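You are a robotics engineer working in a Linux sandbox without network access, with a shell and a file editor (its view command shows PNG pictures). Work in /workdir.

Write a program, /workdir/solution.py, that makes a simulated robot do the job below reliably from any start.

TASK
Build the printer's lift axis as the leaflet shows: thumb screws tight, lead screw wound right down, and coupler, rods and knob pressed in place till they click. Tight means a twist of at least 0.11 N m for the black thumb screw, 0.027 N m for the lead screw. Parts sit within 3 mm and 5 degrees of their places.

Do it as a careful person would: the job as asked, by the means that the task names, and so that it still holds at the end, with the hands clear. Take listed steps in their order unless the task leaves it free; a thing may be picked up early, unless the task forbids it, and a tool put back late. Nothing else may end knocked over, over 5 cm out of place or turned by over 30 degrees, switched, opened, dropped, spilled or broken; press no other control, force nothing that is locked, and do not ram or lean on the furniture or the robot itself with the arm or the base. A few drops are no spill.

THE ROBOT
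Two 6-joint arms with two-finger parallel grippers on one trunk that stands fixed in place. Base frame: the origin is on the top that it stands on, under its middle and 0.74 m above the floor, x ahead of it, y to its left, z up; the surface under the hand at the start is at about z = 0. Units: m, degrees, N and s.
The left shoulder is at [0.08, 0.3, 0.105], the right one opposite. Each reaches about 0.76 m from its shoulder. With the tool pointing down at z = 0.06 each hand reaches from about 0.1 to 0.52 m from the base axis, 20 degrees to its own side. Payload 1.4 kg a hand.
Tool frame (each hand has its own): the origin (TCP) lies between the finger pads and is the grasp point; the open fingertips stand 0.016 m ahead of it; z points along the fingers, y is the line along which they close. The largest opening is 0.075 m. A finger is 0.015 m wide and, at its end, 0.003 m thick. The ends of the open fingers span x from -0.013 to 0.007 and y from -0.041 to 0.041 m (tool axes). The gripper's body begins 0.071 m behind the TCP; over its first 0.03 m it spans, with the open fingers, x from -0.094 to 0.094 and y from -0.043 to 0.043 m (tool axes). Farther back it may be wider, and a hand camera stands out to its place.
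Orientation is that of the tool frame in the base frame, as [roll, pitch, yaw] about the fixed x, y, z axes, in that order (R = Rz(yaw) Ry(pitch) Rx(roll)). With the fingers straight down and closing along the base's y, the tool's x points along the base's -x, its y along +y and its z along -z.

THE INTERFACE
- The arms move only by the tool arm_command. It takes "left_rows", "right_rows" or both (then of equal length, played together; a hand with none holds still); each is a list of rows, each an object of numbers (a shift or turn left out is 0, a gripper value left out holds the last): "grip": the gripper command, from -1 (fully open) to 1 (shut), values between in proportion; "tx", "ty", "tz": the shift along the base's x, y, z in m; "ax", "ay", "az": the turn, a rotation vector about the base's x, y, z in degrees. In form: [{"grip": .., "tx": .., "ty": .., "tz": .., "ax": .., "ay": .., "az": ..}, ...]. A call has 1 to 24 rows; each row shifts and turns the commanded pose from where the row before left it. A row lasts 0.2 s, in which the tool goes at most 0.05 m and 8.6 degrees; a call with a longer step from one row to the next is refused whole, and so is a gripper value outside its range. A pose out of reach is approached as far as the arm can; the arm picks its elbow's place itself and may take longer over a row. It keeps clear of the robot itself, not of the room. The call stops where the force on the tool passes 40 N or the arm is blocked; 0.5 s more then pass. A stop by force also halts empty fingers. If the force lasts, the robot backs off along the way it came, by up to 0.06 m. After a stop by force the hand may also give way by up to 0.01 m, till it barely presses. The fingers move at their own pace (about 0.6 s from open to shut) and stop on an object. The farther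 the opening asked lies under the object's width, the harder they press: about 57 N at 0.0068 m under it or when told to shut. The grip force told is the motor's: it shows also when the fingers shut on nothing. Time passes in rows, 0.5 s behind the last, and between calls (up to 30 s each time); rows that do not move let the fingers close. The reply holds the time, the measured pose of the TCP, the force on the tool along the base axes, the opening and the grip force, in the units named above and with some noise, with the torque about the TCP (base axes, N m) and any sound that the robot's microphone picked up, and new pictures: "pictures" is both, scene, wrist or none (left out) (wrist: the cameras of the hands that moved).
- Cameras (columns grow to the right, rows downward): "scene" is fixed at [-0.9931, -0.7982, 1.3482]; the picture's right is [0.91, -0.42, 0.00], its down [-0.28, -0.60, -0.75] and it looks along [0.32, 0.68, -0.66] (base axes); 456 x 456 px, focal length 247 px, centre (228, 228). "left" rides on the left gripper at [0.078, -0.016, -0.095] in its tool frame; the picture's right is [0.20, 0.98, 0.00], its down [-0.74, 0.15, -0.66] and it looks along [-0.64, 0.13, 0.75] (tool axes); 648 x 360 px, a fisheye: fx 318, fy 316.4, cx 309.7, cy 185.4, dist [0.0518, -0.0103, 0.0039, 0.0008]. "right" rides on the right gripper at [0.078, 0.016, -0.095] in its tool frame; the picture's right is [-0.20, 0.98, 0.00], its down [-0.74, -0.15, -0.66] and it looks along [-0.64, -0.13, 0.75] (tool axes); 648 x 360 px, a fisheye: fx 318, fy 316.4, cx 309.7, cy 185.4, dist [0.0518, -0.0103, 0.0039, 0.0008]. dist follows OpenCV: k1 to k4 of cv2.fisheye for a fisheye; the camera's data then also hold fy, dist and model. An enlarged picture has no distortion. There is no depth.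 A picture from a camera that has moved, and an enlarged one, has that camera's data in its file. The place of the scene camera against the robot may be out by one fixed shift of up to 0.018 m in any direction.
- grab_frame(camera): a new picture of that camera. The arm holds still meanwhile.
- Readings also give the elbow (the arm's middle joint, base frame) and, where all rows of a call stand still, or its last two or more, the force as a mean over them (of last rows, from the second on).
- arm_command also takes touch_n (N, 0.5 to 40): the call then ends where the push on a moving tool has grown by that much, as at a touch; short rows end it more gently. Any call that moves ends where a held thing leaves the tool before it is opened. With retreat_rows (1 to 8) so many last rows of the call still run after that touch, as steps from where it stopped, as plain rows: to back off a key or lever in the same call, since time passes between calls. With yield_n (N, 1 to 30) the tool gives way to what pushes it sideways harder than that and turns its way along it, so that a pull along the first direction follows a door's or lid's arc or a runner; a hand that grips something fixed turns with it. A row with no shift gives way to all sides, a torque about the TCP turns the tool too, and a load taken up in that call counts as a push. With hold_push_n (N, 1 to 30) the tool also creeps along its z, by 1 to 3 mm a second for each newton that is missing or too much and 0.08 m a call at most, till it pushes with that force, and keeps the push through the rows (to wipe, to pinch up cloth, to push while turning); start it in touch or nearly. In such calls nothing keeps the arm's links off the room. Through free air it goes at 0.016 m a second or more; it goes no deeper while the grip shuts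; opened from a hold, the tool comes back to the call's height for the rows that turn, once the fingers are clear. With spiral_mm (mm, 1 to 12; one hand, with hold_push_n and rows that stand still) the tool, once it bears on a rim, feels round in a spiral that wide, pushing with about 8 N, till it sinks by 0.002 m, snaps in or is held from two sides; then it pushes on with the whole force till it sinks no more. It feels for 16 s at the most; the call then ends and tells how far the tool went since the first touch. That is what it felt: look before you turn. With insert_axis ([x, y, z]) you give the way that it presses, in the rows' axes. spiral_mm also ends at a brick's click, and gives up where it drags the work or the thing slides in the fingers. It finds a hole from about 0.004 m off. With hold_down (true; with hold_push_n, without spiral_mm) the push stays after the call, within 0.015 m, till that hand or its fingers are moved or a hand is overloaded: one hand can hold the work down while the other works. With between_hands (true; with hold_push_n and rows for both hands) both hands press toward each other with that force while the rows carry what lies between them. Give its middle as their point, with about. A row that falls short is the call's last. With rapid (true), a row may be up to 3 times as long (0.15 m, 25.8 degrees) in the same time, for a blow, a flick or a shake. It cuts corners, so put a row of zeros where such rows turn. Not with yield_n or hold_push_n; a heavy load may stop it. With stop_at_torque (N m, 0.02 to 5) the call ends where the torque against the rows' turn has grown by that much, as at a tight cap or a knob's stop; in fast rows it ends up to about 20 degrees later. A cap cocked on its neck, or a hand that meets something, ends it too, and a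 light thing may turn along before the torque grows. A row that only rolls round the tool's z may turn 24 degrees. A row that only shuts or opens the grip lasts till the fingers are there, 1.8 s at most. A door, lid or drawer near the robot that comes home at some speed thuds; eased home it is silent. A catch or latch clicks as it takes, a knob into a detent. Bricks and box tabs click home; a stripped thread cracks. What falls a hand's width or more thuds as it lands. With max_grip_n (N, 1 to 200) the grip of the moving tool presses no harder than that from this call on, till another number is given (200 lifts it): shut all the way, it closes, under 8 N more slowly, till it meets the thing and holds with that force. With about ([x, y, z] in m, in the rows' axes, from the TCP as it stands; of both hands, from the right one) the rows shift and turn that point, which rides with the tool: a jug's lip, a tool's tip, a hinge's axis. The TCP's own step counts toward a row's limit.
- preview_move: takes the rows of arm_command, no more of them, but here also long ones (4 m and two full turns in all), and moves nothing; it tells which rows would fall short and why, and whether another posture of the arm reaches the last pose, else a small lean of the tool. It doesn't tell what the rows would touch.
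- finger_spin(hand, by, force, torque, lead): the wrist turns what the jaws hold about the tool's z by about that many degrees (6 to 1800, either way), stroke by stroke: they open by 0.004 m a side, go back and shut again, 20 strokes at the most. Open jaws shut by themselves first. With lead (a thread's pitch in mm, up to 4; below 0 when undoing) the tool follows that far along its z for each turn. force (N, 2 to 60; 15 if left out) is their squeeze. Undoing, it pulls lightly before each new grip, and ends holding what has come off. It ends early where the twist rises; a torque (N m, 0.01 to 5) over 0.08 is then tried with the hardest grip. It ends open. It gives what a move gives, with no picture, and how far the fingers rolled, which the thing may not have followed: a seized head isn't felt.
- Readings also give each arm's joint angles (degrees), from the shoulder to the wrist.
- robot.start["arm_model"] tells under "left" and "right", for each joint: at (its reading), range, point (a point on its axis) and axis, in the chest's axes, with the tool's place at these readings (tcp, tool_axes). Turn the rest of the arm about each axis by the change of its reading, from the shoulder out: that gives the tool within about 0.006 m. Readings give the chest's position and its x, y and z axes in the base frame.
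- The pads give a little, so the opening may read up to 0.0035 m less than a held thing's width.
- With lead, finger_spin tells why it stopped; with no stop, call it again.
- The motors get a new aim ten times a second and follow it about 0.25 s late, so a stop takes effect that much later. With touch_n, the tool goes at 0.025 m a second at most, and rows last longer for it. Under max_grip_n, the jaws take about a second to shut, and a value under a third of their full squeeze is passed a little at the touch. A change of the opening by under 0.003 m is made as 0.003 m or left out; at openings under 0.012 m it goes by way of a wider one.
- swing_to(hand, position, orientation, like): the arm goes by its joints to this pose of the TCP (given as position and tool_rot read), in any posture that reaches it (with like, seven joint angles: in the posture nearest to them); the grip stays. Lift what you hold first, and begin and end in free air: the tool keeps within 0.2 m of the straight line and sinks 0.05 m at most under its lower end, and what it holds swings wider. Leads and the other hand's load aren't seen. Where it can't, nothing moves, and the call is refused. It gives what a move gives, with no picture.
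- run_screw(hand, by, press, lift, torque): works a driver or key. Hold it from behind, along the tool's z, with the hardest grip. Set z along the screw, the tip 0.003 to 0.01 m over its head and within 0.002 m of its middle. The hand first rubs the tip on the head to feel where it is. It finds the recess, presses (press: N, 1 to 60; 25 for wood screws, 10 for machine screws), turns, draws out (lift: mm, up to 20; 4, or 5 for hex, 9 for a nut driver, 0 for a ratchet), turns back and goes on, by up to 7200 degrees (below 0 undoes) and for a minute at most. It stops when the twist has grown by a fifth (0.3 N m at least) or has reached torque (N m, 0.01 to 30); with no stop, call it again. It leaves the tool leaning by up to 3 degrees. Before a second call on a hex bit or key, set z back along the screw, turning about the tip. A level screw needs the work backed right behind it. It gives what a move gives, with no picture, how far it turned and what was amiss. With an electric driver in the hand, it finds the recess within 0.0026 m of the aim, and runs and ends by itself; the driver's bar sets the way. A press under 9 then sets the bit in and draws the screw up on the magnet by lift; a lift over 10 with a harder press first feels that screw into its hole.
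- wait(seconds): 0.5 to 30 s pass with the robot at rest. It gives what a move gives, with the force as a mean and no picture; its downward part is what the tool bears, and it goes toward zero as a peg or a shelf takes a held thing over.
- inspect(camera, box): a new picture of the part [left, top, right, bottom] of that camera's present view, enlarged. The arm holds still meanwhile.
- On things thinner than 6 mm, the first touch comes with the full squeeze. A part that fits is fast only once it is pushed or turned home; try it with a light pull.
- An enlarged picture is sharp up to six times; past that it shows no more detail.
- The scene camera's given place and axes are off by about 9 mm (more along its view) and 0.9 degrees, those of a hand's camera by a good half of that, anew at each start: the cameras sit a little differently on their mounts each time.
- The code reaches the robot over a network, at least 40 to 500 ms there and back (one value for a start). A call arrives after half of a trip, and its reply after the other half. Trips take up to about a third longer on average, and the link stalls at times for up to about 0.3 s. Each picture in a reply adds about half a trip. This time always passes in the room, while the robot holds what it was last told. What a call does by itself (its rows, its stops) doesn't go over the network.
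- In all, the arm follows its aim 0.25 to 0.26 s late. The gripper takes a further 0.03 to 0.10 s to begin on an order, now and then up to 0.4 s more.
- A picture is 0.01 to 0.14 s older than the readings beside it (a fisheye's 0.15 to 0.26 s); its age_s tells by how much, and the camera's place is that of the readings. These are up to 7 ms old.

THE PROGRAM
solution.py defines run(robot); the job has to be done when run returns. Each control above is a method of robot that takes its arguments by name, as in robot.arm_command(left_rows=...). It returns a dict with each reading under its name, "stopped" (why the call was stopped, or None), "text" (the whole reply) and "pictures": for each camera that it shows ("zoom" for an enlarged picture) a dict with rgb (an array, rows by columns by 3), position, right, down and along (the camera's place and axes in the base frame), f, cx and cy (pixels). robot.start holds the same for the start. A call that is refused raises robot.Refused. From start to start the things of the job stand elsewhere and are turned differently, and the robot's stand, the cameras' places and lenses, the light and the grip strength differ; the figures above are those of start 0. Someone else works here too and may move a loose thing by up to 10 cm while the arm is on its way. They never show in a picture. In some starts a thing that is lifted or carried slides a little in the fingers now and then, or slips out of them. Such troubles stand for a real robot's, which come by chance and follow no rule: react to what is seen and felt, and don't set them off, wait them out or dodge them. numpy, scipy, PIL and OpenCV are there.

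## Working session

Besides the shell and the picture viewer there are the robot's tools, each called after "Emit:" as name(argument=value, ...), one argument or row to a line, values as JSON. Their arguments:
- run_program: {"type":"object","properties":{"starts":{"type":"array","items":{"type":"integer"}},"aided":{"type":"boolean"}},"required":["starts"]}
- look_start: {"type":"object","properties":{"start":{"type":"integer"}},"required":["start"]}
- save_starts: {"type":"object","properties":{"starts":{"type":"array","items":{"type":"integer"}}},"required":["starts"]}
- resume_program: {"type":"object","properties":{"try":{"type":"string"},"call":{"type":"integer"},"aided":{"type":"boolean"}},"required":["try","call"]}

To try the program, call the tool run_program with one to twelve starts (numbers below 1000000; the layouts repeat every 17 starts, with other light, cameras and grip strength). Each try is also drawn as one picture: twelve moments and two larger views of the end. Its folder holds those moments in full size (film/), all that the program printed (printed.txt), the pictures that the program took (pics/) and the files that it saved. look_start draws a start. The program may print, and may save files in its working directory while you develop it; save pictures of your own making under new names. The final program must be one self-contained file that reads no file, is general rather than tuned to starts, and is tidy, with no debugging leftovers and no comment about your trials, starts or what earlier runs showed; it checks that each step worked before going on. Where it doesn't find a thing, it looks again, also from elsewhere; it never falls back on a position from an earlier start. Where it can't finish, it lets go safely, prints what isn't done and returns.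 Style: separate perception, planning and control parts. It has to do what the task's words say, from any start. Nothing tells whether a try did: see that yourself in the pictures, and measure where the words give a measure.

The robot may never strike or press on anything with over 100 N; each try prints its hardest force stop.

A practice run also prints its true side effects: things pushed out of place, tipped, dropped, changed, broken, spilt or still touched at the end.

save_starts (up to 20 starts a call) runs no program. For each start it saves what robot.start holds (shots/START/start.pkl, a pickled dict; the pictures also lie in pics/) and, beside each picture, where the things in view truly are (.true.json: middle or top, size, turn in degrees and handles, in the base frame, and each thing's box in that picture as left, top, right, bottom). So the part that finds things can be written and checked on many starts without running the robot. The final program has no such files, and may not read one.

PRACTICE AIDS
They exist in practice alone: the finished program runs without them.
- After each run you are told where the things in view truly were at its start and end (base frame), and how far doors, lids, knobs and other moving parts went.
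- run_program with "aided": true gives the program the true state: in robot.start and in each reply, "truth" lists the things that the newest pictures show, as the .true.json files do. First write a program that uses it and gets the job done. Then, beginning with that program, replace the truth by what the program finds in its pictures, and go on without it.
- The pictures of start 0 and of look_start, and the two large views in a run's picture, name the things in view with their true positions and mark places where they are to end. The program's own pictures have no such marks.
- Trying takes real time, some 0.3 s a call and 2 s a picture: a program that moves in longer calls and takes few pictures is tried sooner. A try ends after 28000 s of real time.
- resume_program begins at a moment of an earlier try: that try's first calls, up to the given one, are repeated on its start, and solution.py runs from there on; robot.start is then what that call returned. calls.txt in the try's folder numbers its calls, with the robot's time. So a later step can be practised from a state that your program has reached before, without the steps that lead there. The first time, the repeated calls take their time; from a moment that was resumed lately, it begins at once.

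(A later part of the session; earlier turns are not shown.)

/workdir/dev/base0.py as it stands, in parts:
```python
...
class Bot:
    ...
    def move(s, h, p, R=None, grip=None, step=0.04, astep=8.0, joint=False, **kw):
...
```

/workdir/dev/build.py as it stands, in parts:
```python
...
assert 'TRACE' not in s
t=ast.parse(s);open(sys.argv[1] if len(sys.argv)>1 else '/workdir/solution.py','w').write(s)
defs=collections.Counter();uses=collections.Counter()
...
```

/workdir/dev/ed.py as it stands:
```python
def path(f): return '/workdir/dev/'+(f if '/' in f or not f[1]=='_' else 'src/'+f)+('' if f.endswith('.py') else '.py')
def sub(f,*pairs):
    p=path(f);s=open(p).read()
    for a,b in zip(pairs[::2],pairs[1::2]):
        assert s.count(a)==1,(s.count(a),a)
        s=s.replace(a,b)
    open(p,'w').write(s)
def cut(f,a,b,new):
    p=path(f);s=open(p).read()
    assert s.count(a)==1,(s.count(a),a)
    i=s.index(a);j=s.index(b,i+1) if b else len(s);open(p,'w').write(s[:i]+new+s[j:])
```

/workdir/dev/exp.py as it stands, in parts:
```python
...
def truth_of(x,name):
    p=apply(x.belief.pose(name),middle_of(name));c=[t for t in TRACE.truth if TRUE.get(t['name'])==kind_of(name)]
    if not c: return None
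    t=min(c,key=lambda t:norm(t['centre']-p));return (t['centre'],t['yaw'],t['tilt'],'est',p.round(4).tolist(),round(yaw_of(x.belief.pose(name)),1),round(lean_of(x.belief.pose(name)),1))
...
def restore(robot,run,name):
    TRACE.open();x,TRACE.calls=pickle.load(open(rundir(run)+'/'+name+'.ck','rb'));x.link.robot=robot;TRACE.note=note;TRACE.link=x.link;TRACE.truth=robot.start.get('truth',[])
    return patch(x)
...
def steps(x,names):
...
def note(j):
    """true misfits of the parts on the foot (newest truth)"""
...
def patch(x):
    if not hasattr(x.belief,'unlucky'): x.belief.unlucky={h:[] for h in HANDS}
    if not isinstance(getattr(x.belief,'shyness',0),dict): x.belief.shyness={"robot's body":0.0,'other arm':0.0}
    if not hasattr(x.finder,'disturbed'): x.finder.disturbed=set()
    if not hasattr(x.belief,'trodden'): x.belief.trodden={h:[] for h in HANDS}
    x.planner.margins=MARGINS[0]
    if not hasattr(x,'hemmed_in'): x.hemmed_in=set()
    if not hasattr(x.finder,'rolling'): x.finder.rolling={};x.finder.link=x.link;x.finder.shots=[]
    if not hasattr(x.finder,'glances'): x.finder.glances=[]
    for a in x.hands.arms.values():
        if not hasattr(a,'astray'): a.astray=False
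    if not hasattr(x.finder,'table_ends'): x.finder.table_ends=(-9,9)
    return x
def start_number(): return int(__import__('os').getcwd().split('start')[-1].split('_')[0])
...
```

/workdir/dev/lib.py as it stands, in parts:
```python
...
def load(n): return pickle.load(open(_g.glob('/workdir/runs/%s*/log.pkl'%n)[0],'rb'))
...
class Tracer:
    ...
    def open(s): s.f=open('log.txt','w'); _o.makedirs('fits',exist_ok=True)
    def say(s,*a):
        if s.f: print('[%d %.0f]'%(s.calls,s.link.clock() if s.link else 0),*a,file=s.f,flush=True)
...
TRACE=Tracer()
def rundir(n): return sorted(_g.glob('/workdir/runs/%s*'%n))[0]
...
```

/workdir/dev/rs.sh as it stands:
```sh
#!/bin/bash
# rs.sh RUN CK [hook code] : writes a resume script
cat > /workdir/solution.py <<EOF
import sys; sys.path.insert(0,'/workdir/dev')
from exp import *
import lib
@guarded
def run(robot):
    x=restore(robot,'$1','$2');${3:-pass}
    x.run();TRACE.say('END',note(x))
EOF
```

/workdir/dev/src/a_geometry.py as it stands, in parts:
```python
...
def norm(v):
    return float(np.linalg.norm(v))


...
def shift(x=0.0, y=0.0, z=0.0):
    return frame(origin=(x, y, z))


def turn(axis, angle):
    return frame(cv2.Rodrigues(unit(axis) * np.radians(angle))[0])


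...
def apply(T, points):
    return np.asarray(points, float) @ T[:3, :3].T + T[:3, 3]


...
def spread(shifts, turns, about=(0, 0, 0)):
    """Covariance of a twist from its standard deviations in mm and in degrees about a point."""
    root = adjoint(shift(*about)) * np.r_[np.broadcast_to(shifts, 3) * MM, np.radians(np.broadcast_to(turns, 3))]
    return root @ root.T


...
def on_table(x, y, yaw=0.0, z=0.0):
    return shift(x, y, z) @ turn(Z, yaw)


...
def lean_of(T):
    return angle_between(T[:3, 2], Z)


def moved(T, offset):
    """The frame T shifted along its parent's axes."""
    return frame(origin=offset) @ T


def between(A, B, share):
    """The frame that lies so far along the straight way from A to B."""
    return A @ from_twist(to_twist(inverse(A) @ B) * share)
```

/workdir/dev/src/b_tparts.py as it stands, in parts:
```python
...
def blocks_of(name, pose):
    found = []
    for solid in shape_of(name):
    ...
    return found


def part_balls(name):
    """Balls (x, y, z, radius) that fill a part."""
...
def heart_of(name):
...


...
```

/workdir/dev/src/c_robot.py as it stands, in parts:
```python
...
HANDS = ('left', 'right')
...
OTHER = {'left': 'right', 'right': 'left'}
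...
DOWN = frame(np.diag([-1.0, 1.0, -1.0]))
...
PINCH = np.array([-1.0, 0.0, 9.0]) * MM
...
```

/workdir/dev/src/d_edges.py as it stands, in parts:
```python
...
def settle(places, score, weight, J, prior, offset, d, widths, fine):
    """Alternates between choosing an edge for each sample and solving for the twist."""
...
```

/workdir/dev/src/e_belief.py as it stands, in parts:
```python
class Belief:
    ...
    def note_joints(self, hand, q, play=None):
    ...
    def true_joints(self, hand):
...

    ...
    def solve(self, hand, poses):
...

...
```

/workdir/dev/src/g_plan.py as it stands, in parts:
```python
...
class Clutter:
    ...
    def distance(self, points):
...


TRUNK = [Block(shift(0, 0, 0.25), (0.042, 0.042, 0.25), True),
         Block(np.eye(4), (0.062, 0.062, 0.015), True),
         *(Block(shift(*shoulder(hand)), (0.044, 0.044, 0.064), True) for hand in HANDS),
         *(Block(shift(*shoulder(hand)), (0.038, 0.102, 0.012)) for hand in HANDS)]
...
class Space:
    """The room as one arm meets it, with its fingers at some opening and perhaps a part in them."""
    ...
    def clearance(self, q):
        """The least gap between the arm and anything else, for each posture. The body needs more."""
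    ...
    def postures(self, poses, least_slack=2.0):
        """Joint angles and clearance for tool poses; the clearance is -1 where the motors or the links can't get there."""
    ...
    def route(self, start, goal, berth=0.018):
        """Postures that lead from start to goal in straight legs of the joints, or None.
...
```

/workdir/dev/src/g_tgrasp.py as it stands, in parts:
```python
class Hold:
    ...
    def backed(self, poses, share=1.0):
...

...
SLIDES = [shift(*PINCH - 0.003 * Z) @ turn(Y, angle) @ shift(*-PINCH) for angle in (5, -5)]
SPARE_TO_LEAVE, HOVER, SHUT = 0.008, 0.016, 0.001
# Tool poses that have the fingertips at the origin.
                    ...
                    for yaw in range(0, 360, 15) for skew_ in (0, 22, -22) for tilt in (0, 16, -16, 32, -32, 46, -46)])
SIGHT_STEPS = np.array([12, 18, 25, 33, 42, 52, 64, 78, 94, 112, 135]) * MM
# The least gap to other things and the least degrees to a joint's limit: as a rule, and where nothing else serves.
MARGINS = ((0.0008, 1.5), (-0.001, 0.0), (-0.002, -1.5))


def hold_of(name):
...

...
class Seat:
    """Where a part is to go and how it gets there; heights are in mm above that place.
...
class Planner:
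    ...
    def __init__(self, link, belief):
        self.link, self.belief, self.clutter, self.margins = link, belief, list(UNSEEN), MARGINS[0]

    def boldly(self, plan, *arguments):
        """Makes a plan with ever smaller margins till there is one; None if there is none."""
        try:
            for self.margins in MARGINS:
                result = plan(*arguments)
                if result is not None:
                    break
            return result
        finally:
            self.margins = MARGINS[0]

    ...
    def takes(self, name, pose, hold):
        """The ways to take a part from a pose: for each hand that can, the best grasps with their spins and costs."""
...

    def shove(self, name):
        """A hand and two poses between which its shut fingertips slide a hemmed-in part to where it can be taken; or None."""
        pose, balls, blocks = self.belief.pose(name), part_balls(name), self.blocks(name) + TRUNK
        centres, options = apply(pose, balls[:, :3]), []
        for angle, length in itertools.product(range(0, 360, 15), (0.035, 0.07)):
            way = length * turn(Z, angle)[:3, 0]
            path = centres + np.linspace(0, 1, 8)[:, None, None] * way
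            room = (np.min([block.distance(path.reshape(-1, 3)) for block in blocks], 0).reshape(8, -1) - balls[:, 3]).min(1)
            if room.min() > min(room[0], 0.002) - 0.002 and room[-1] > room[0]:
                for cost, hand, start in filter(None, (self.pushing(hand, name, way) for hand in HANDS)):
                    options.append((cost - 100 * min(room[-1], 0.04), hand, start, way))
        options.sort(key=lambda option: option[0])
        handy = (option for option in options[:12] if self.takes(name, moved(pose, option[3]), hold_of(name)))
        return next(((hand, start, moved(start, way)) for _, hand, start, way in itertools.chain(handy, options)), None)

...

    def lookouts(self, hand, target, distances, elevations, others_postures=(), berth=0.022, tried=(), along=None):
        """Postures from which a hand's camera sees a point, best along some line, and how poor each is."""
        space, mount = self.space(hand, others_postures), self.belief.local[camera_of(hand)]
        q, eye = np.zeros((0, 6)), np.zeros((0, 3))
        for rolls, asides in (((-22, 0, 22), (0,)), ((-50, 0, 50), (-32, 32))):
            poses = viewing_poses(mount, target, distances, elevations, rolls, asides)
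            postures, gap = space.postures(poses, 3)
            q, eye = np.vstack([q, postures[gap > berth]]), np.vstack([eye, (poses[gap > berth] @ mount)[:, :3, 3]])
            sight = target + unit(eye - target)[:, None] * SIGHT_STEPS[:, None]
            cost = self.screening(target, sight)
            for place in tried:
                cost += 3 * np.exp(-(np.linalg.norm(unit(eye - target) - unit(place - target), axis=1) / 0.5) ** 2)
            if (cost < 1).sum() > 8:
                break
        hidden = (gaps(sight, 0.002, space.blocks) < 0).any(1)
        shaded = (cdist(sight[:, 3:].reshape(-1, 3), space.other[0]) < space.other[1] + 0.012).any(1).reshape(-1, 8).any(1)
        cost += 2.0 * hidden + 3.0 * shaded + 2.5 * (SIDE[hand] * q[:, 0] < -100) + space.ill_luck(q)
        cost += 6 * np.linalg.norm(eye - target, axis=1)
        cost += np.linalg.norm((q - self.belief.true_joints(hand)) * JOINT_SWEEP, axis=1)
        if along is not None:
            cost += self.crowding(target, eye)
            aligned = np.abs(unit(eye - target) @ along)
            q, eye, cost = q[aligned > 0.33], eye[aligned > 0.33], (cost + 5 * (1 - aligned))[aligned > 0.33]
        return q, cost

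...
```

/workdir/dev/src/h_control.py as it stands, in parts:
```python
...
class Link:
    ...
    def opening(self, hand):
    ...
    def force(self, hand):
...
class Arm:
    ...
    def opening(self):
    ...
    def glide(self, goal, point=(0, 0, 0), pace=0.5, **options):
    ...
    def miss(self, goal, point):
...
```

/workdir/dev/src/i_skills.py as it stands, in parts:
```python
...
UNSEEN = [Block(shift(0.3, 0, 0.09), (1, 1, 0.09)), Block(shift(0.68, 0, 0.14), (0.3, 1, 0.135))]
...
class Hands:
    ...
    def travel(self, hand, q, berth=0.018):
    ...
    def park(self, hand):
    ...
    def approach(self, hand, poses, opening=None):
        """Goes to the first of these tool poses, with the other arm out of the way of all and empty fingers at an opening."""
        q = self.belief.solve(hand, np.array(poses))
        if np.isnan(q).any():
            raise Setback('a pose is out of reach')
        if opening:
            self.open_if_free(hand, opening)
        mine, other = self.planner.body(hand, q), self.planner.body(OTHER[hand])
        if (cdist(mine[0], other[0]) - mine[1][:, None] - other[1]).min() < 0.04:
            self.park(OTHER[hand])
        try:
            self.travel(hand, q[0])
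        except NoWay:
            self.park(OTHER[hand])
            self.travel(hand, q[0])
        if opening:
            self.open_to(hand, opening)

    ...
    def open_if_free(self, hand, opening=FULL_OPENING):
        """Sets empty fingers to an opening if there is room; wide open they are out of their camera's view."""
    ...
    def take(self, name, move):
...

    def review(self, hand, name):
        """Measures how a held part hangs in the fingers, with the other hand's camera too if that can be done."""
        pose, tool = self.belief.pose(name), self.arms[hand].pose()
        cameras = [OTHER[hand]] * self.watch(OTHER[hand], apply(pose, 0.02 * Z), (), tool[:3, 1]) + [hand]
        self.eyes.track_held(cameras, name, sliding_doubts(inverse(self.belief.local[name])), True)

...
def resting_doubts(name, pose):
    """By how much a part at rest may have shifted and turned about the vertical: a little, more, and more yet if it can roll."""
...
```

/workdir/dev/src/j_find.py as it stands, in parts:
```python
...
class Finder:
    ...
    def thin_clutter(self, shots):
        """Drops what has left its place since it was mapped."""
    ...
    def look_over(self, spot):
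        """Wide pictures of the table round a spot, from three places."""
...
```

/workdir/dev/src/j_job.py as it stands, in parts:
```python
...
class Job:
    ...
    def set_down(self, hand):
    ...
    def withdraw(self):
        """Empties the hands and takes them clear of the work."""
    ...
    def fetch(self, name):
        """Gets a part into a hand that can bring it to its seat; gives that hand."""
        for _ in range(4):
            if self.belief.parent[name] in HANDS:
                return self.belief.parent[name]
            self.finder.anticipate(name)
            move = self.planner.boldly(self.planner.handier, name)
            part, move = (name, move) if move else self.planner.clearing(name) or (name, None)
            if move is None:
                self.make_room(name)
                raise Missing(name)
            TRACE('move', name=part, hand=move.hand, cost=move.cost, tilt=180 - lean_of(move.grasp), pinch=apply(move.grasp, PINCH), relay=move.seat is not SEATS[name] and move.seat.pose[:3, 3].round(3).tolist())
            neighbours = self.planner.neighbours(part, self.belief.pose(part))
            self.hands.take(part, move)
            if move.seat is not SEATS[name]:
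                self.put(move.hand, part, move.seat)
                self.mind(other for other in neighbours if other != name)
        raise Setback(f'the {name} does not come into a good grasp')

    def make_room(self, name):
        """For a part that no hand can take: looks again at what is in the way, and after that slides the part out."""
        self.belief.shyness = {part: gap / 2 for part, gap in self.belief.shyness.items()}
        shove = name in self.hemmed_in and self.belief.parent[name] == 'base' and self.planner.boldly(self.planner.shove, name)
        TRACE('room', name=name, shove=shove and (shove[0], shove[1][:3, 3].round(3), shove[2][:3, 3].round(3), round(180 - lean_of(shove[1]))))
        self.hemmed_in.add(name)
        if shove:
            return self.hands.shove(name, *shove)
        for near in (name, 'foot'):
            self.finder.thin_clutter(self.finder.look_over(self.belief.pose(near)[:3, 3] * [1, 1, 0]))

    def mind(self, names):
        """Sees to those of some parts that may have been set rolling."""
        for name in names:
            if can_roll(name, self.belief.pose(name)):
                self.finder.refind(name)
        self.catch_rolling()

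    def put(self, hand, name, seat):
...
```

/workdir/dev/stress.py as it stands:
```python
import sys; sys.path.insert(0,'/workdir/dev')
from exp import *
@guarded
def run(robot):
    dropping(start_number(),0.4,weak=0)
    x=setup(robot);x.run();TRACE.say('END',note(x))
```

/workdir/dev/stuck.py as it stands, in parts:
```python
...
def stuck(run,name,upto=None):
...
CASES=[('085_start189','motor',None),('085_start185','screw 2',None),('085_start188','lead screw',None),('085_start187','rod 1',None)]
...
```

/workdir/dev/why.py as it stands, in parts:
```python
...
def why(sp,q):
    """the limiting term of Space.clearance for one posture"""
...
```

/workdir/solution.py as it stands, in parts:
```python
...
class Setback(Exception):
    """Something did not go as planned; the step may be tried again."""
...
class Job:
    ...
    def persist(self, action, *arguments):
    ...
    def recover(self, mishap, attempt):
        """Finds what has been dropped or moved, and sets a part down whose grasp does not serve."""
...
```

```bash
cd /workdir/dev; cat > e1.py <<'EOF'
from ed import *
cut('g_tgrasp',"    def shove(self, name):","    def lookouts(self,",'''    def dragging(self, name):
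        """A hand and two poses between which its shut fingertips, set on a hemmed-in part, draw it out; or None."""
        pose, balls, blocks = self.belief.pose(name), part_balls(name), self.blocks(name) + TRUNK
        column = apply(pose, heart_of(name)) + np.arange(0, 0.1, 0.001)[:, None] * Z
        top = column[np.min([block.distance(column) for block in blocks_of(name, pose)], 0) < 0.0005][-1]
        options = []
        for angle, length in itertools.product(range(0, 360, 15), (0.04, 0.07)):
            way = length * turn(Z, angle)[:3, 0]
            path = (apply(pose, balls[:, :3]) + np.linspace(0, 1, 8)[:, None, None] * way).reshape(-1, 3)
            room = (np.min([block.distance(path) for block in blocks], 0).reshape(8, -1) - balls[:, 3]).min(1)
            if room.min() > min(room[0], 0.002) - 0.002:
                for cost, hand, start in filter(None, (self.fingering(hand, name, top, way) for hand in HANDS)):
                    options.append((cost - 100 * min(room[-1], 0.04), hand, start, way))
        for _, hand, start, way in sorted(options, key=lambda option: option[0])[:16]:
            if self.takes(name, moved(pose, way), hold_of(name)):
                return hand, start, moved(start, way)
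        return None

    def fingering(self, hand, name, top, way):
        """The cost, the hand and the best tool pose for drawing shut fingertips along a way from a part's top; or None."""
        space = Space(self.belief, hand, self.blocks(name), SHUT)
        lowest = (FINGERTIPS[:, 2, :3] @ space.fingers[:, :3].T + FINGERTIPS[:, 2, 3:] - space.fingers[:, 3]).min(1)
        poses = shift(*top) @ FINGERTIPS
        poses[:, 2, 3] -= lowest
        cost, stops = 1 + poses[:, 2, 2], [moved(poses, share * way) for share in (0, 0.5, 1)]
        for stop in (*stops, *(end @ BACKED for end in stops[::2])):
            alive = np.flatnonzero(np.isfinite(cost))
            gap = space.postures(stop[alive], self.margins[1])[1]
            cost[alive] += np.where(gap >= self.margins[0], 0.3 * np.exp(-np.maximum(gap, -0.01) / 0.003), np.inf)
        return (cost.min(), hand, poses[cost.argmin()]) if cost.min() < np.inf else None

''')
cut('g_tgrasp',"SPARE_TO_LEAVE, HOVER, SHUT","SIGHT_STEPS =",'''SPARE_TO_LEAVE, HOVER, SHUT, BACKED = 0.008, 0.016, 0.001, shift(z=-0.035)
# Tool poses that have the fingertips at the origin.
FINGERTIPS = np.array([turn(Z, yaw) @ turn(X, skew_) @ turn(Y, tilt) @ DOWN @ shift(z=-0.016)
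                       for yaw in range(0, 360, 10) for skew_ in (0, 22, -22) for tilt in (0, 16, -16, 30, -30, 42, -42)])
''')
cut('i_skills',"    def shove(self, name","    def review(self",'''    def drag(self, name, hand, start, end):
        """Draws a part over the table under shut fingertips, in short stages till it sticks."""
        arm, above = self.arms[hand], moved(start, 0.006 * Z)
        self.approach(hand, [start @ BACKED, start, end], SHUT)
        arm.glide(above, PINCH, pace=0.2)
        arm.settle(above, PINCH, 0.001, 4)
        for share in np.linspace(0, 1, 7):
            arm.glide(between(start, end, share), PINCH, pace=0.08, push=7.0, rest=0)
            TRACE('drag', name=name, miss=(arm.miss(between(start, end, share), PINCH) * 1e3).round(1), F=self.link.force(hand))
            if norm(arm.miss(between(start, end, share), PINCH)) > 0.015:
                break
        pose = moved(self.belief.pose(name), (arm.pose() - start)[:3, 3] * [1, 1, 0])
        self.belief.put(name, 'base', pose, resting_doubts(name, pose)[1])
        arm.glide(moved(arm.pose(), 0.006 * Z), pace=0.2, push=0.0, rest=0)
        arm.glide(arm.pose() @ BACKED, pace=0.3)

''')
cut('j_job',"    def make_room(self","    def mind(self",'''    def make_room(self, name):
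        """For a part that no hand can take: looks again at what is in the way, and after that draws the part out."""
        self.belief.shyness = {part: gap / 2 for part, gap in self.belief.shyness.items()}
        drag = name in self.hemmed_in and self.belief.parent[name] == 'base' and self.planner.boldly(self.planner.dragging, name)
        TRACE('room', name=name, drag=drag and (drag[0], drag[1][:3, 3].round(3), drag[2][:3, 3].round(3), round(180 - lean_of(drag[1]))))
        self.hemmed_in.add(name)
        if drag:
            return self.hands.drag(name, *drag)
        for near in (name, 'foot'):
            self.finder.thin_clutter(self.finder.look_over(self.belief.pose(near)[:3, 3] * [1, 1, 0]))

''')
EOF
python3 e1.py; cat > t.py <<'EOF'
from stuck import *
from why import why
for run,name,_ in CASES[:2]:
    x,T=stuck(run,name);P=x.planner;b=x.belief
    t=time.time();s=P.boldly(P.dragging,name);print(run,name,round(time.time()-t,1),s and (s[0],s[1][:3,3],s[2][:3,3]-s[1][:3,3],round(180-lean_of(s[1])),s[1][:3,2]))
    if s:
        sp=Space(b,s[0],P.blocks(),SHUT);print([why(sp,b.solve(s[0],p)) for p in (s[1],s[1]@shift(z=-0.045))])
        b.put(name,'base',moved(T,s[2][:3,3]-s[1][:3,3]),spread(1,1));m=P.boldly(P.transfer,name);print('then',m and m.cost)
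EOF
python3 t.py 2>&1 | sed 's/np.float64//g'; sed -n 200,222p ../runs/085_start189/calls.txt | cut -c1-80
```

```text
085_start189 motor 1.2 ('right', array([ 0.4546, -0.1362,  0.0584]), array([-0.0495,  0.0495,  0.    ]), 0, array([ 0.,  0., -1.]))
[[((0.1), 'finger1-B[455, -136, 21]'), ((5.5), 'finger1-B[442, -144, 21]')], [((16.0), 'hand22-B[415, -186, 173]'), ((16.2), 'hand22-B[415, -186, 168]')]]
then 7.663689666318556
085_start185 screw 2 0.5 None
200 349.7 s grab_frame
201 353.7 s arm_command
202 356.8 s arm_command
203 359.6 s arm_command
204 359.6 s inspect
205 363.0 s arm_command
206 364.6 s arm_command
207 364.7 s grab_frame
208 367.2 s arm_command
209 369.5 s arm_command
210 369.6 s grab_frame
211 372.9 s arm_command
212 375.7 s arm_command
213 375.7 s grab_frame
214 378.6 s arm_command
215 378.6 s grab_frame
216 382.7 s arm_command
217 382.8 s grab_frame
218 383.9 s arm_command
219 387.6 s arm_command
220 387.7 s grab_frame
221 388.9 s swing_to
222 389.7 s swing_to
```

```bash
cd /workdir/dev; cat > e1.py <<'EOF'
from ed import *
sub('g_tgrasp',"""MARGINS = ((0.0008, 1.5), (-0.001, 0.0), (-0.002, -1.5))
""","""MARGINS = ((0.0008, 1.5), (-0.001, 0.0), (-0.002, -1.5))
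BRUSHING = ((-0.0045, -1.5),)
""","""list(UNSEEN), MARGINS[0]
""","""list(UNSEEN), MARGINS[0]
        self.may_brush = False
""","for self.margins in MARGINS:","for self.margins in MARGINS + BRUSHING * self.may_brush:")
cut('j_job',"    def make_room(self","    def mind(self",'''    def make_room(self, name):
        """For a part that no hand can take: looks again at what is in the way, then draws the part out or allows less room."""
        self.belief.shyness = {part: gap / 2 for part, gap in self.belief.shyness.items()}
        if name in self.hemmed_in and self.belief.parent[name] == 'base':
            drag = self.planner.boldly(self.planner.dragging, name)
            TRACE('room', name=name, drag=drag and (drag[0], drag[1][:3, 3].round(3), drag[2][:3, 3].round(3), round(180 - lean_of(drag[1]))))
            self.planner.may_brush = drag is None
            if drag:
                return self.hands.drag(name, *drag)
        self.hemmed_in.add(name)
        for near in (name, 'foot'):
            self.finder.thin_clutter(self.finder.look_over(self.belief.pose(near)[:3, 3] * [1, 1, 0]))

''')
sub('j_job',"""            self.hands.take(part, move)
            if move.seat""","""            self.hands.take(part, move)
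            self.planner.may_brush = False
            if move.seat""")
sub('exp',"    x.planner.margins=MARGINS[0]\n","    x.planner.margins=MARGINS[0];x.planner.may_brush=False\n")
EOF
python3 e1.py; cat > t.py <<'EOF'
from stuck import *
from why import why
for run,name,_ in CASES[1:2]:
    x,T=stuck(run,name);P=x.planner;b=x.belief;P.may_brush=True
    m=P.boldly(P.handier,name);print(m and (m.cost,m.hand,m.hold.width,m.seat.pose[:3,3]))
EOF
python3 t.py; ls ../runs/085_start185/*.ck ../runs/085_start187/*.ck ../runs/085_start188/*.ck | cut -d/ -f3- | tr '\n' ' '; grep "FAKE\|MISHAP" ../runs/085_start185/log.txt | cut -c1-120 | head -8
./rs.sh 085_start189 0129 "x.link.take(robot.start);TRACE.calls=141;x.steps=x.steps[:1];b=x.belief;T=b.pose('motor');b.put('motor','base',shift(0.44,-0.12,0.1),spread(1,1));x.lost.append('motor');x.persist(lambda:x.recover(Setback('x'),1))"
```

```text
(np.float64(12.963236953186493), 'right', 0.0048, array([ 0.28  , -0.1765,  0.0082]))
085_start185/0000.ck 085_start185/0093.ck 085_start185/0129.ck 085_start185/0131.ck 085_start185/0237.ck 085_start185/0314.ck 085_start185/0416.ck 085_start187/0000.ck 085_start187/0094.ck 085_start187/0137.ck 085_start187/0171.ck 085_start187/0240.ck 085_start187/0308.ck 085_start187/0449.ck 085_start187/0514.ck 085_start187/0647.ck 085_start187/0777.ck 085_start187/0820.ck 085_start187/0876.ck 085_start188/0000.ck 085_start188/0090.ck 085_start188/0128.ck 085_start188/0132.ck 085_start188/0206.ck 085_start188/0237.ck 085_start188/0269.ck 085_start188/0321.ck 085_start188/0430.ck 085_start188/0551.ck 085_start188/0583.ck 085_start188/0634.ck 085_start188/0677.ck 085_start188/0795.ck 085_start188/0890.ck 085_start188/0991.ck 085_start188/1025.ck 085_start188/1063.ck 085_start188/1101.ck 085_start188/1127.ck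 [145 258] FAKE DROP motor from [ 0.285 -0.033  0.107] foot [ 0.192 -0.085]
[147 260] MISHAP Setback left the tool ['fit', 'put', 'arrive', 'approach', 'bad']
[251 437] FAKE DROP strap from [0.266 0.042 0.068] foot [ 0.191 -0.085]
[253 440] MISHAP Setback left the tool ['fit', 'put', 'arrive', 'approach', 'bad']
[325 563] FAKE DROP screw 1 from [ 0.325 -0.214  0.12 ] foot [ 0.191 -0.085]
[327 566] MISHAP Setback left the tool ['fit', 'fetch', 'put', 'arrive', 'approach', 'bad']
[391 683] MISHAP Setback the screw 1 has slid in the fingers ['fit', 'put', 'lower', 'enter', 'look']
[428 738] FAKE DROP screw 2 from [ 0.423 -0.206  0.247] foot [ 0.19  -0.085]
```

Emit:
resume_program(
  try="085_start189",
  call=141,
  aided=true,
)

```text
start 189: the program ran to its end; ended at 549 s after 187 calls; force stops 0; side effects: none; picture: runs/086_start189/film.png
truly, at the start (base frame, m): axis foot middle [0.227, -0.158, 0.023], turned -140.0 degrees; lift motor middle [0.373, -0.055, 0.03], turned 119.0 degrees; motor strap middle [0.31, 0.124, 0.004], turned -93.0 degrees; stop sleeve middle [0.394, 0.019, 0.03], turned 170.0 degrees; brass bushing middle [0.501, -0.245, 0.012], turned -14.0 degrees; lift carriage middle [0.301, -0.311, 0.01], turned -157.0 degrees; top block middle [0.527, -0.382, 0.009], turned -41.0 degrees; black thumb screw middle [0.412, -0.312, 0.026], turned 90.0 degrees; guide rod middle [0.412, -0.186, 0.09], turned 90.0 degrees; black thumb screw middle [0.418, -0.405, 0.009], turned -134.0 degrees; guide rod middle [0.412, -0.225, 0.09], turned 90.0 degrees; shaft coupler middle [0.353, 0.227, 0.01], turned 21.0 degrees; lead screw middle [0.412, -0.273, 0.073], turned 91.0 degrees; jog knob middle [0.405, 0.178, 0.009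], turned 43.0 degrees; filament drive wheel middle [0.38, 0.322, 0.009], turned 90.0 degrees; output bearing middle [0.317, 0.322, 0.004], turned 90.0 degrees
truly, at the end (base frame, m): axis foot middle [0.227, -0.158, 0.023], turned -140.0 degrees; lift motor middle [0.227, -0.158, 0.038], turned -140.0 degrees; motor strap middle [0.31, 0.124, 0.004], turned -93.0 degrees; stop sleeve middle [0.271, -0.011, 0.03], turned -104.0 degrees; brass bushing middle [0.212, -0.048, 0.012], turned -91.0 degrees; stop sleeve middle [0.394, 0.019, 0.03], turned 170.0 degrees; brass bushing middle [0.501, -0.245, 0.012], turned -14.0 degrees; lift carriage middle [0.301, -0.311, 0.01], turned -157.0 degrees; top block middle [0.527, -0.382, 0.009], turned -41.0 degrees; black thumb screw middle [0.412, -0.312, 0.026], turned 90.0 degrees; guide rod middle [0.412, -0.186, 0.09], turned 90.0 degrees; black thumb screw middle [0.418, -0.405, 0.009], turned -134.0 degrees; guide rod middle [0.412, -0.228, 0.09], turned 90.0 degrees; shaft coupler middle [0.353, 0.227, 0.01], turned 21.0 degrees; lead screw middle [0.412, -0.273, 0.073], turned 91.0 degrees; jog knob middle [0.405, 0.178, 0.009], turned 43.0 degrees
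The lift axis is built.
```

```bash
cd /workdir/dev; grep -v "fit#\|identify\|hunt" ../runs/086_start189/log.txt | cut -c1-170 | head -50
```

```text
[157 270] roll name=motor way=None took=[]
[157 270] STEP fit the motor cpu 3 rss 191 foot [0.227, -0.158] -140 | 
[173 298] MISHAP Missing the motor is not where it was ['fit', 'fetch']
[178 306] room name=motor drag=('right', array([ 0.455, -0.136,  0.059]), array([ 0.405, -0.086,  0.059]), 0)
[183 319] drag name=motor miss=[-2.8 -0.4  1.2] F=[ 0.   1.3 11.4]
[184 321] drag name=motor miss=[ 4.4 -7.3  1.1] F=[ 3.3 -0.8  6.5]
[185 324] drag name=motor miss=[ 6.3 -6.7  1.3] F=[ 3.1 -1.6  8.1]
[186 326] drag name=motor miss=[ 7.2 -6.1  2. ] F=[ 2.9 -1.2  7.9]
[187 329] drag name=motor miss=[-10.    3.  -11.3] F=[ 0.6 -0.2  0.4]
[189 332] MISHAP Missing the motor is not where it was ['fit', 'fetch']
[226 396] roll name=motor way=None took=[]
[226 396] move name=motor hand=left cost=8.7672 tilt=90.0 pinch=[0.002 0.    0.03 ] relay=[0.263, 0.238, 0.021]
[238 423] gripped name=motor w=0.0418 miss=[-0.1 -0.7  0.1]
[245 438] held name=motor merits=[0.83 0.8  0.79 0.8 ] changes=[[-2, 0, 1, 0, 2, 0], [-3, 0, 1, 0, 2, 0], [-3, 0, 1, 0, 2, 0], [-3, 0, 1, 0, 2, 0]]
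[252 447] stage lag=-0.8205 lat=[-0.4  0.1] F=[ 0.8 -0.2 -1.9]
[253 448] lowered name=motor height=-1.1137 floor=0.0 F=[-0.3  1.1  1.6] lat=[-0.6 -0.1]
[255 451] move name=motor hand=left cost=5.1851 tilt=50.0 pinch=[0.   0.   0.03] relay=False
[263 464] gripped name=motor w=0.0418 miss=[ 0.5  0.2 -0.3]
[274 479] held name=motor merits=[0.79 0.6  0.6  0.61 0.74 0.64 0.73] changes=[[0, 0, 0, 0, 0, 0], [-1, 0, 0, 0, 1, 0], [-1, 0, 0, 0, 1, 0], [-1, 0, 0, 0, 1, 0], [-1, 0, 
[279 489] enter name=motor attempt=0 push=0.0 past=0.9025 F=[-0.4  2.9  1. ]
[286 491] held name=motor merits=[0.73 0.52 0.52 0.49 0.58 0.66 0.66] changes=[[0, 0, 0, 0, 0, 0], [1, 0, 0, 0, 1, 0], [1, 0, 0, 0, 1, 0], [1, 0, 0, 0, 1, 0], [0, 1, 0, 0
[288 499] enter name=motor attempt=1 push=0.0 past=1.718 F=[-0.4  2.7  0.6]
[297 510] enter name=motor attempt=2 push=0.0 past=0.5014 F=[-0.7  1.6  0.8]
[306 520] enter name=motor attempt=3 push=0.0 past=1.1756 F=[-0.2  2.1  1.4]
[315 530] enter name=motor attempt=4 push=0.0 past=5.711 F=[-1.  -0.2 -1.5]
[316 532] stage lag=-0.4851 lat=[-0.8  0. ] F=[-0.2  0.3  0. ]
[317 533] lowered name=motor height=1.388 floor=0.0 F=[-0.8  2.3  1.3] lat=[-0.9 -0.5]
[321 536] check name=motor seen=True off=[ 0.5105 -0.058   0.5563] angle=0.5129
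[328 549] END foot [0.227, -0.158] -140 | motor [0, 0, 0]/0
```

```bash
cd /workdir/dev; cat > t1.py <<'EOF'
from exp import *
import re
d=rundir('086')
for l in open(d+'/log.txt'):
    m=re.match(r'\[(\d+) \d+\] fit#(\d+) \w+ motor sup',l)
    if m and 'BAD' not in l and int(m.group(1))<238:
        f=pickle.load(open(f'{d}/fits/{m.group(2)}.pkl','rb'));T=f['cam']@f['pose'];print(m.group(1),apply(T,heart_of('motor')),T[:3,2].round(2))
EOF
python3 t1.py; grep "identify" ../runs/086_start189/log.txt | cut -c1-110 | tail -12
```

```text
157 [ 0.4546 -0.1355  0.0206] [ 0.84  0.54 -0.01]
178 [ 0.4547 -0.1359  0.0213] [ 0.84  0.54 -0.01]
226 [ 0.4401 -0.1167  0.0261] [ 0.8   0.6  -0.01]
234 [ 0.439  -0.118   0.0254] [ 0.8   0.6  -0.01]
236 [ 0.4393 -0.1178  0.0256] [ 0.8   0.6  -0.01]
[157 270] identify name=motor merits=[(0.81, 90, 33), (0.81, 90, 33), (0.63, 90, -147), (0.59, 90, -147)]
[211 367] identify name=motor merits=[(0.12, 90, 0), (0.1, 90, 180), (0.1, 90, 180), (0.1, 90, 180)]
[213 367] identify name=motor merits=[(0.07, 0, 0), (0.04, 90, 178), (0.01, 90, 156), (0.01, 90, 111)]
[214 367] identify name=motor merits=[(0.12, 0, 84), (0.12, 0, -6), (0.1, 90, 174), (0.08, 90, -8)]
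[216 375] identify name=motor merits=[(0.02, 90, -4), (0.02, 90, -19), (0.0, 90, 178), (0.0, 90, 152)]
[218 375] identify name=motor merits=[(0.33, 90, -178), (0.27, 90, 3), (0.27, 90, -5), (0.23, 90, -87)]
[222 387] identify name=motor merits=[(0.46, 90, -131), (0.33, 90, 50), (0.28, 90, 52), (0.28, 90, -131)]
[226 396] identify name=motor merits=[(0.62, 90, -53), (0.61, 90, -53), (0.61, 90, -53), (0.48, 90, 37)]
```

```bash
cd /workdir/dev; cat > rs3.py <<'EOF'
import sys
open('/workdir/solution.py','w').write('''import sys; sys.path.insert(0,'/workdir/dev')
from exp import *
CASES={185:('0416',430,'screw 2',(0.423,-0.206,0.247)),187:('0876',897,'rod 1',(0.295,0.028,0.114)),188:('1127',1149,'lead screw',(0.343,-0.095,0.063))}
@guarded
def run(robot):
    s=start_number();c,n,name,at=CASES[s]
    x=restore(robot,'085_start%d'%s,c);x.link.take(robot.start);TRACE.calls=n;x.steps=x.steps[:1]
    x.belief.put(name,'base',shift(*at),spread(1,1));x.lost.append(name)
    x.persist(lambda:x.recover(Setback('x'),1))
    x.run();TRACE.say('END',note(x))
''')
EOF
python3 rs3.py; grep "STEP" ../runs/085_start185/log.txt | tail -1 | cut -c1-60; grep "STEP" ../runs/085_start187/log.txt | tail -1| cut -c1-60;  grep "STEP" ../runs/085_start188/log.txt | tail -1| cut -c1-60; sed -n 428,432p ../runs/085_start185/calls.txt
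```

```text
[416 707] STEP fit the screw 2 cpu 109 rss 500 foot [0.187, 
[876 1527] STEP fit the rod 1 cpu 142 rss 503 foot [0.172, -
[1127 2036] STEP fit the lead screw cpu 210 rss 580 foot [0.
428 737.8 s arm_command
429 739.0 s arm_command
430 740.1 s arm_command
431 741.0 s swing_to
432 742.0 s swing_to
```

Emit:
resume_program(
  try="085_start185",
  call=430,
  aided=true,
)

```text
start 185: the program ran to its end; ended at 965 s after 96 calls; force stops 0; side effects: none; picture: runs/087_start185/film.png
truly, at the start (base frame, m): axis foot middle [0.187, -0.082, 0.023], turned -114.0 degrees; lift motor middle [0.314, -0.128, 0.03], turned -39.0 degrees; motor strap middle [0.267, 0.126, 0.004], turned -77.0 degrees; stop sleeve middle [0.08, 0.098, 0.03], turned -170.0 degrees; brass bushing middle [0.397, -0.039, 0.012], turned -85.0 degrees; stop sleeve middle [0.388, 0.001, 0.03], turned -69.0 degrees; brass bushing middle [0.369, 0.148, 0.012], turned -170.0 degrees; lift carriage middle [0.158, -0.254, 0.01], turned -89.0 degrees; top block middle [0.292, 0.062, 0.009], turned 1.0 degrees; black thumb screw middle [0.333, -0.243, 0.009], turned 134.0 degrees; guide rod middle [0.412, -0.136, 0.09], turned 90.0 degrees; black thumb screw middle [0.383, -0.342, 0.009], turned 155.0 degrees; guide rod middle [0.412, -0.178, 0.09], turned 90.0 degrees; shaft coupler middle [0.244, 0.206, 0.01], turned -128.0 degrees; lead screw middle [0.412, -0.22, 0.073], turned 90.0 degrees; jog knob middle [0.395, 0.239, 0.009], turned -93.0 degrees
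truly, at the end (base frame, m): motor strap middle [0.187, -0.082, 0.05], turned -114.0 degrees; stop sleeve middle [0.08, 0.098, 0.03], turned -170.0 degrees; stop sleeve middle [0.388, 0.001, 0.03], turned -69.0 degrees; brass bushing middle [0.369, 0.148, 0.012], turned -170.0 degrees; lift carriage middle [0.158, -0.254, 0.01], turned -89.0 degrees; top block middle [0.292, 0.062, 0.009], turned 1.0 degrees; black thumb screw middle [0.463, -0.196, 0.008], turned 122.0 degrees; guide rod middle [0.412, -0.178, 0.09], turned 90.0 degrees; shaft coupler middle [0.244, 0.206, 0.01], turned -128.0 degrees; lead screw middle [0.412, -0.22, 0.073], turned 90.0 degrees; jog knob middle [0.395, 0.239, 0.009], turned -93.0 degrees; ring gear middle [0.264, 0.476, 0.015], turned -82.0 degrees; output carrier middle [0.247, 0.385, 0.018], turned -105.0 degrees; output bearing middle [0.317, 0.372, 0.004], turned 90.0 degrees; gearbox cover middle [0.374, 0.459, 0.007], turned -100.0 degrees; filament drive wheel middle [0.38, 0.372, 0.009], turned 90.0 degrees
Stopped, as the right arm finds no free way. Not done: fit the screw 2
```

```bash
cd /workdir/dev; grep -v "fit#\|identify\|hunt" ../runs/087_start185/log.txt | cut -c1-150 | uniq -f2 -c | head -20; cat > t.py <<'EOF'
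from stuck import *
from why import why
run,name,_=CASES[1]
x,T=stuck(run,name);P=x.planner;b=x.belief;P.may_brush=True
m=P.boldly(P.handier,name);g=T@m.spin@m.grasp;print(g[:3].round(2))
for o in (m.hold.width+m.hold.spare,0.0748):
  sp=Space(b,m.hand,P.blocks(),o)
  for s in (0,0.33,1,1.5,2,3): 
    q=b.solve(m.hand,m.hold.backed(g,s));print(o,s,why(sp,q),sp.clearance(q).round(4))
EOF
python3 t.py | sed 's/np.float64//g'
```

```text
      1 [450 775] roll name=screw 2 way=[[ 0.1688 -0.011   0.    ]] took=[3.5]
      1 [450 775] STEP fit the screw 2 cpu 3 rss 191 foot [0.187, -0.082] -114 | strap [0, 0, 0]/0 | screw 1 [-1, 0, 5]/0
      1 [466 810] MISHAP Missing the screw 2 is not where it was ['fit', 'fetch']
      1 [475 824] roll name=screw 2 way=[[-0.017  -0.0232  0.    ]] took=[3.6]
      1 [475 824] room name=screw 2 drag=None
      1 [490 857] MISHAP Missing the screw 2 is not where it was ['fit', 'fetch']
      1 [499 872] roll name=screw 2 way=[[-0.1173  0.0995  0.    ]] took=[3.6]
      1 [499 872] move name=screw 2 hand=right cost=12.9933 tilt=135.0 pinch=[-0.0055  0.      0.0015] relay=[0.28, -0.176, 0.008]
      1 [499 872] MISHAP NoWay the right arm finds no free way ['fit', 'fetch', 'take', 'grasp', 'approach', 'travel']
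      1 [501 879] move name=screw 2 hand=right cost=14.5742 tilt=132.2602 pinch=[-0.0055 -0.0011  0.0016] relay=[0.28, -0.176, 0.008]
      1 [501 879] MISHAP NoWay the right arm finds no free way ['fit', 'fetch', 'take', 'grasp', 'approach', 'travel']
      1 [503 886] move name=screw 2 hand=right cost=15.6619 tilt=135.0 pinch=[-0.0055  0.      0.0015] relay=[0.28, -0.176, 0.008]
      1 [503 886] MISHAP NoWay the right arm finds no free way ['fit', 'fetch', 'take', 'grasp', 'approach', 'travel']
      1 [505 893] move name=screw 2 hand=right cost=17.8101 tilt=135.0 pinch=[-0.0055  0.      0.0015] relay=[0.28, -0.176, 0.008]
      1 [505 893] MISHAP NoWay the right arm finds no free way ['fit', 'fetch', 'take', 'grasp', 'approach', 'travel']
      1 [507 900] move name=screw 2 hand=right cost=18.9715 tilt=132.2602 pinch=[-0.0055 -0.0011  0.0016] relay=[0.28, -0.176, 0.008]
      1 [507 900] MISHAP NoWay the right arm finds no free way ['fit', 'fetch', 'take', 'grasp', 'approach', 'travel']
      1 [509 908] move name=screw 2 hand=right cost=20.4787 tilt=135.0 pinch=[-0.0055  0.      0.0015] relay=[0.28, -0.176, 0.008]
      1 [509 908] MISHAP NoWay the right arm finds no free way ['fit', 'fetch', 'take', 'grasp', 'approach', 'travel']
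      1 [511 915] move name=screw 2 hand=right cost=22.1889 tilt=132.2602 pinch=[-0.0055 -0.0011  0.0046] relay=[0.28, -0.176, 0.008]
[[-0.75 -0.5   0.42  0.45]
 [-0.13  0.74  0.65 -0.22]
 [-0.64  0.44 -0.63  0.02]]
0.015799999999999998 0 [((-3.8), 'finger63-clutter'), ((-1.3), 'finger61-B[412, -226, 72]')] [-0.0038]
0.015799999999999998 0.33 [((1.6), 'finger51-B[412, -226, 72]'), ((5.2), 'finger63-clutter')] [0.0016]
0.015799999999999998 1 [((9.8), 'finger11-B[412, -226, 72]'), ((10.5), 'finger10-B[415, -227, 15]')] [0.0098]
0.015799999999999998 1.5 [((15.2), 'finger5-B[412, -226, 72]'), ((17.1), 'finger4-B[415, -227, 15]')] [0.0152]
0.015799999999999998 2 [((28.2), 'finger1-B[412, -226, 72]'), ((31.1), 'finger4-B[415, -227, 15]')] [0.0282]
0.015799999999999998 3 [((58.3), 'finger1-B[412, -226, 72]'), ((59.3), 'finger4-B[415, -227, 15]')] [0.03]
0.0748 0 [((-14.3), 'finger52-clutter'), ((-12.5), 'table')] [-0.0143]
0.0748 0.33 [((-13.6), 'finger59-B[412, -226, 72]'), ((-11.5), 'finger63-clutter')] [-0.0136]
0.0748 1 [((-7.2), 'finger33-B[412, -226, 72]'), ((-5.2), 'finger63-clutter')] [-0.0072]
0.0748 1.5 [((-3.6), 'finger7-B[412, -226, 72]'), ((11.4), 'finger52-clutter')] [-0.0036]
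0.0748 2 [((8.2), 'finger1-B[412, -226, 72]'), ((19.7), 'finger4-B[415, -227, 15]')] [0.0082]
0.0748 3 [((42.8), 'finger1-B[412, -226, 72]'), ((46.4), 'finger4-B[415, -227, 15]')] [0.03]
```

```bash
cd /workdir/dev; awk '$1>=486 && $1<=503' ../runs/087_start185/calls.txt | tr '\n' ';'; grep "fit#" ../runs/087_start185/log.txt | tail -2; cat > t1.py <<'EOF'
from stuck import *
from why import why
import glob
run,name,_=CASES[1]
x,T=stuck(run,name);P=x.planner;b=x.belief;P.may_brush=True
f=pickle.load(open(max(glob.glob(rundir('087')+'/fits/*.pkl'),key=lambda s:int(s.split('/')[-1][:-4])),'rb'));print(f['hand'],f['open'],f['q'])
b.note_joints('right',f['q']);q0=b.true_joints('right')
m=P.boldly(P.handier,name);g=T@m.spin@m.grasp
for o in (0.0158,0.0748):
    sp=P.space('right',opening=o);q=b.solve('right',m.hold.backed(g));print(o,sp.clearance(q0),why(sp,q0),sp.clearance(q),q.round(),[sp.route(q0,q,k*0.018) is not None for k in (1,0.55,0.25)])
EOF
python3 t1.py | sed 's/np.float64//g'
```

```text
486 848.0 s grab_frame;487 852.2 s arm_command;488 852.4 s grab_frame;489 856.7 s arm_command;490 856.9 s grab_frame;491 858.2 s swing_to;492 859.1 s swing_to;493 864.2 s arm_command;494 865.7 s arm_command;495 865.9 s inspect;496 868.0 s wait;497 868.3 s inspect;498 871.6 s wait;499 871.8 s inspect;500 878.2 s swing_to;501 879.2 s swing_to;502 885.4 s swing_to;503 886.3 s swing_to;[497 868] fit#7 right screw 2 sup 0.98 n 177 surprise 0.2  [ 0.1  0.   0.1 -0.  -0.2 -0. ]
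[499 872] fit#8 right screw 2 sup 0.98 n 177 surprise 0.0  [ 0.   0.1 -0.  -0.1 -0.   0. ]
right {'left': 0.0247, 'right': 0.0749} [ 15.6389   3.1102 104.931   50.8791  -0.9082 -47.9075]
0.0158 [-0.003] [((-3.0), 'finger22-B[412, -226, 72]'), ((4.5), 'finger44-B[415, -184, 173]')] [0.0098] [ -8.  19. 113.  21. -45. -19.] [True, True, True]
0.0748 [0.0245] [((24.5), 'finger22-B[412, -226, 72]'), ((25.6), 'hand4-B[415, -184, 174]')] [-0.0072] [ -8.  19. 113.  21. -45. -19.] [True, True, True]
```

```bash
cd /workdir/dev; cat > e1.py <<'EOF'
from ed import *
sub('i_skills',"""            self.park(OTHER[hand])
            self.travel(hand, q[0])
""","""            self.park(OTHER[hand])
            if opening and abs(self.arms[hand].opening() - opening) > 0.004:
                self.park(hand)
                self.open_if_free(hand, opening)
            self.travel(hand, q[0])
""")
EOF
python3 e1.py
```

```text
(no output)
```

Emit:
resume_program(
  try="085_start185",
  call=430,
  aided=true,
)

```text
start 185: the program ran to its end; ended at 993 s after 153 calls; force stops 0; side effects: none; picture: runs/088_start185/film.png
truly, at the start (base frame, m): axis foot middle [0.187, -0.082, 0.023], turned -114.0 degrees; lift motor middle [0.314, -0.128, 0.03], turned -39.0 degrees; motor strap middle [0.267, 0.126, 0.004], turned -77.0 degrees; stop sleeve middle [0.08, 0.098, 0.03], turned -170.0 degrees; brass bushing middle [0.397, -0.039, 0.012], turned -85.0 degrees; stop sleeve middle [0.388, 0.001, 0.03], turned -69.0 degrees; brass bushing middle [0.369, 0.148, 0.012], turned -170.0 degrees; lift carriage middle [0.158, -0.254, 0.01], turned -89.0 degrees; top block middle [0.292, 0.062, 0.009], turned 1.0 degrees; black thumb screw middle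 [0.333, -0.243, 0.009], turned 134.0 degrees; guide rod middle [0.412, -0.136, 0.09], turned 90.0 degrees; black thumb screw middle [0.383, -0.342, 0.009], turned 155.0 degrees; guide rod middle [0.412, -0.178, 0.09], turned 90.0 degrees; shaft coupler middle [0.244, 0.206, 0.01], turned -128.0 degrees; lead screw middle [0.412, -0.22, 0.073], turned 90.0 degrees; jog knob middle [0.395, 0.239, 0.009], turned -93.0 degrees
truly, at the end (base frame, m): axis foot middle [0.187, -0.082, 0.023], turned -114.0 degrees; lift motor middle [0.187, -0.082, 0.038], turned -24.0 degrees; motor strap middle [0.187, -0.082, 0.05], turned -114.0 degrees; stop sleeve middle [0.08, 0.098, 0.03], turned -170.0 degrees; brass bushing middle [0.397, -0.039, 0.012], turned -85.0 degrees; stop sleeve middle [0.388, 0.001, 0.03], turned -69.0 degrees; lift carriage middle [0.158, -0.254, 0.01], turned -89.0 degrees; top block middle [0.292, 0.062, 0.009], turned 1.0 degrees; black thumb screw middle [0.215, -0.095, 0.058], turned -27.0 degrees; guide rod middle [0.412, -0.178, 0.09], turned 90.0 degrees; lead screw middle [0.412, -0.22, 0.073], turned 92.0 degrees; jog knob middle [0.395, 0.239, 0.009], turned -93.0 degrees; ring gear middle [0.264, 0.476, 0.015], turned -82.0 degrees; output carrier middle [0.247, 0.385, 0.018], turned -105.0 degrees; output bearing middle [0.317, 0.372, 0.004], turned 90.0 degrees; gearbox cover middle [0.374, 0.459, 0.007], turned -100.0 degrees
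The lift axis is built.
```

```bash
cd /workdir/dev; grep -v "fit#\|identify\|hunt\|stage\|enter" ../runs/088_start185/log.txt | cut -c1-150 | uniq -f2 -c | tail -n +6 | head -24
```

```text
      1 [490 856] MISHAP Missing the screw 2 is not where it was ['fit', 'fetch']
      1 [499 870] roll name=screw 2 way=[[-0.1146 -0.1892  0.    ]] took=[3.5]
      1 [499 870] move name=screw 2 hand=right cost=12.95 tilt=135.0 pinch=[-0.0055  0.      0.0015] relay=[0.28, -0.176, 0.008]
      1 [513 896] SETTLE [[0.9, -0.5, 0.8], [1.2, -0.5, 0.9], [1.1, -0.5, 0.7], [1.2, -0.4, 0.8], [1.1, -0.3, 0.8], [1.2, -0.3, 0.6], [1.3, -0.4, 1.1], [1.3, 
      1 [514 897] gripped name=screw 2 w=0.0034 miss=[ 0.8 -0.4  0.7]
      1 [519 906] held name=screw 2 merits=[0.65 0.69 0.68 0.68] changes=[[1, 0, 0, 0, -3, 0], [1, 1, -6, 1, -5, 1], [1, 0, -5, 1, -5, 0], [1, 1, -6, 1, -5, 0
      1 [525 914] lowered name=screw 2 height=1.8253 floor=0.0 F=[ 0.1 -1.8  4.7] lat=[-0.5  0.8]
      1 [527 917] move name=screw 2 hand=left cost=6.1118 tilt=44.0 pinch=[0.0024 0.     0.0295] relay=False
      1 [538 936] gripped name=screw 2 w=0.0156 miss=[-0.2 -0.9  0.9]
      1 [552 954] held name=screw 2 merits=[0.82 0.79 0.79 0.79 0.47 0.77 0.77] changes=[[1, 0, 1, 0, 0, 0], [1, 0, 1, 0, 0, 0], [1, 0, 1, 0, 0, -1], [1, 0, 1
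      1 [565 965] held name=screw 2 merits=[0.82 0.79 0.78 0.78 0.79 0.79 0.79] changes=[[0, 0, 0, 0, 0, 0], [0, 0, 0, 0, 0, -1], [0, 0, 0, 0, 0, 1], [0, 0, 0
      1 [570 976] lowered name=screw 2 height=5.3077 floor=5.3 F=[ 0.6 -1.2  1.8] lat=[-0.2  0.4]
      1 [574 979] check name=strap seen=True off=[-0.1391  0.4587 -0.1037] angle=0.5144
      1 [576 979] check name=screw 2 seen=True off=[-0.4635  0.202   5.0926] angle=0.1551
      1 [583 993] END foot [0.187, -0.082] -114 | screw 1 [0, 0, 5]/0 | screw 2 [0, 0, 5]/0
```

```bash
cd /workdir/dev; cat > /workdir/solution.py <<'EOF'
import sys; sys.path.insert(0,'/workdir/dev')
from exp import *
@guarded
def run(robot):
    x=restore(robot,'085_start188','0132');b=x.belief
    for name in ('lead screw','rod 1','rod 2'):
        h=x.fetch(name)
        if name=='lead screw':
            x.put(h,name,Seat(on_table(0.334,-0.095),parent='base',fall=16))
        else: x.set_down(h)
        at=b.pose(name);TRACE.say('LAID',name,at[:3,3],lean_of(at),truth_of(x,name))
        b.put(name,'base',shift(*apply(at,heart_of(name))[:2],0.06),spread(1,1));x.lost.append(name)
        try: x.recover(Setback('x'),1);TRACE.say('FOUND',name,b.pose(name)[:3,3],b.pose(name)[:3,2],'was',at[:3,3],at[:3,2])
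        except Setback as e: TRACE.say('FAILED',e);x.lost=[];b.put(name,'base',at,spread(1,1))
        m=x.planner.boldly(x.planner.handier,name);TRACE.say('MOVE',m and m.cost)
    x.withdraw()
EOF
```

```text
(no output)
```

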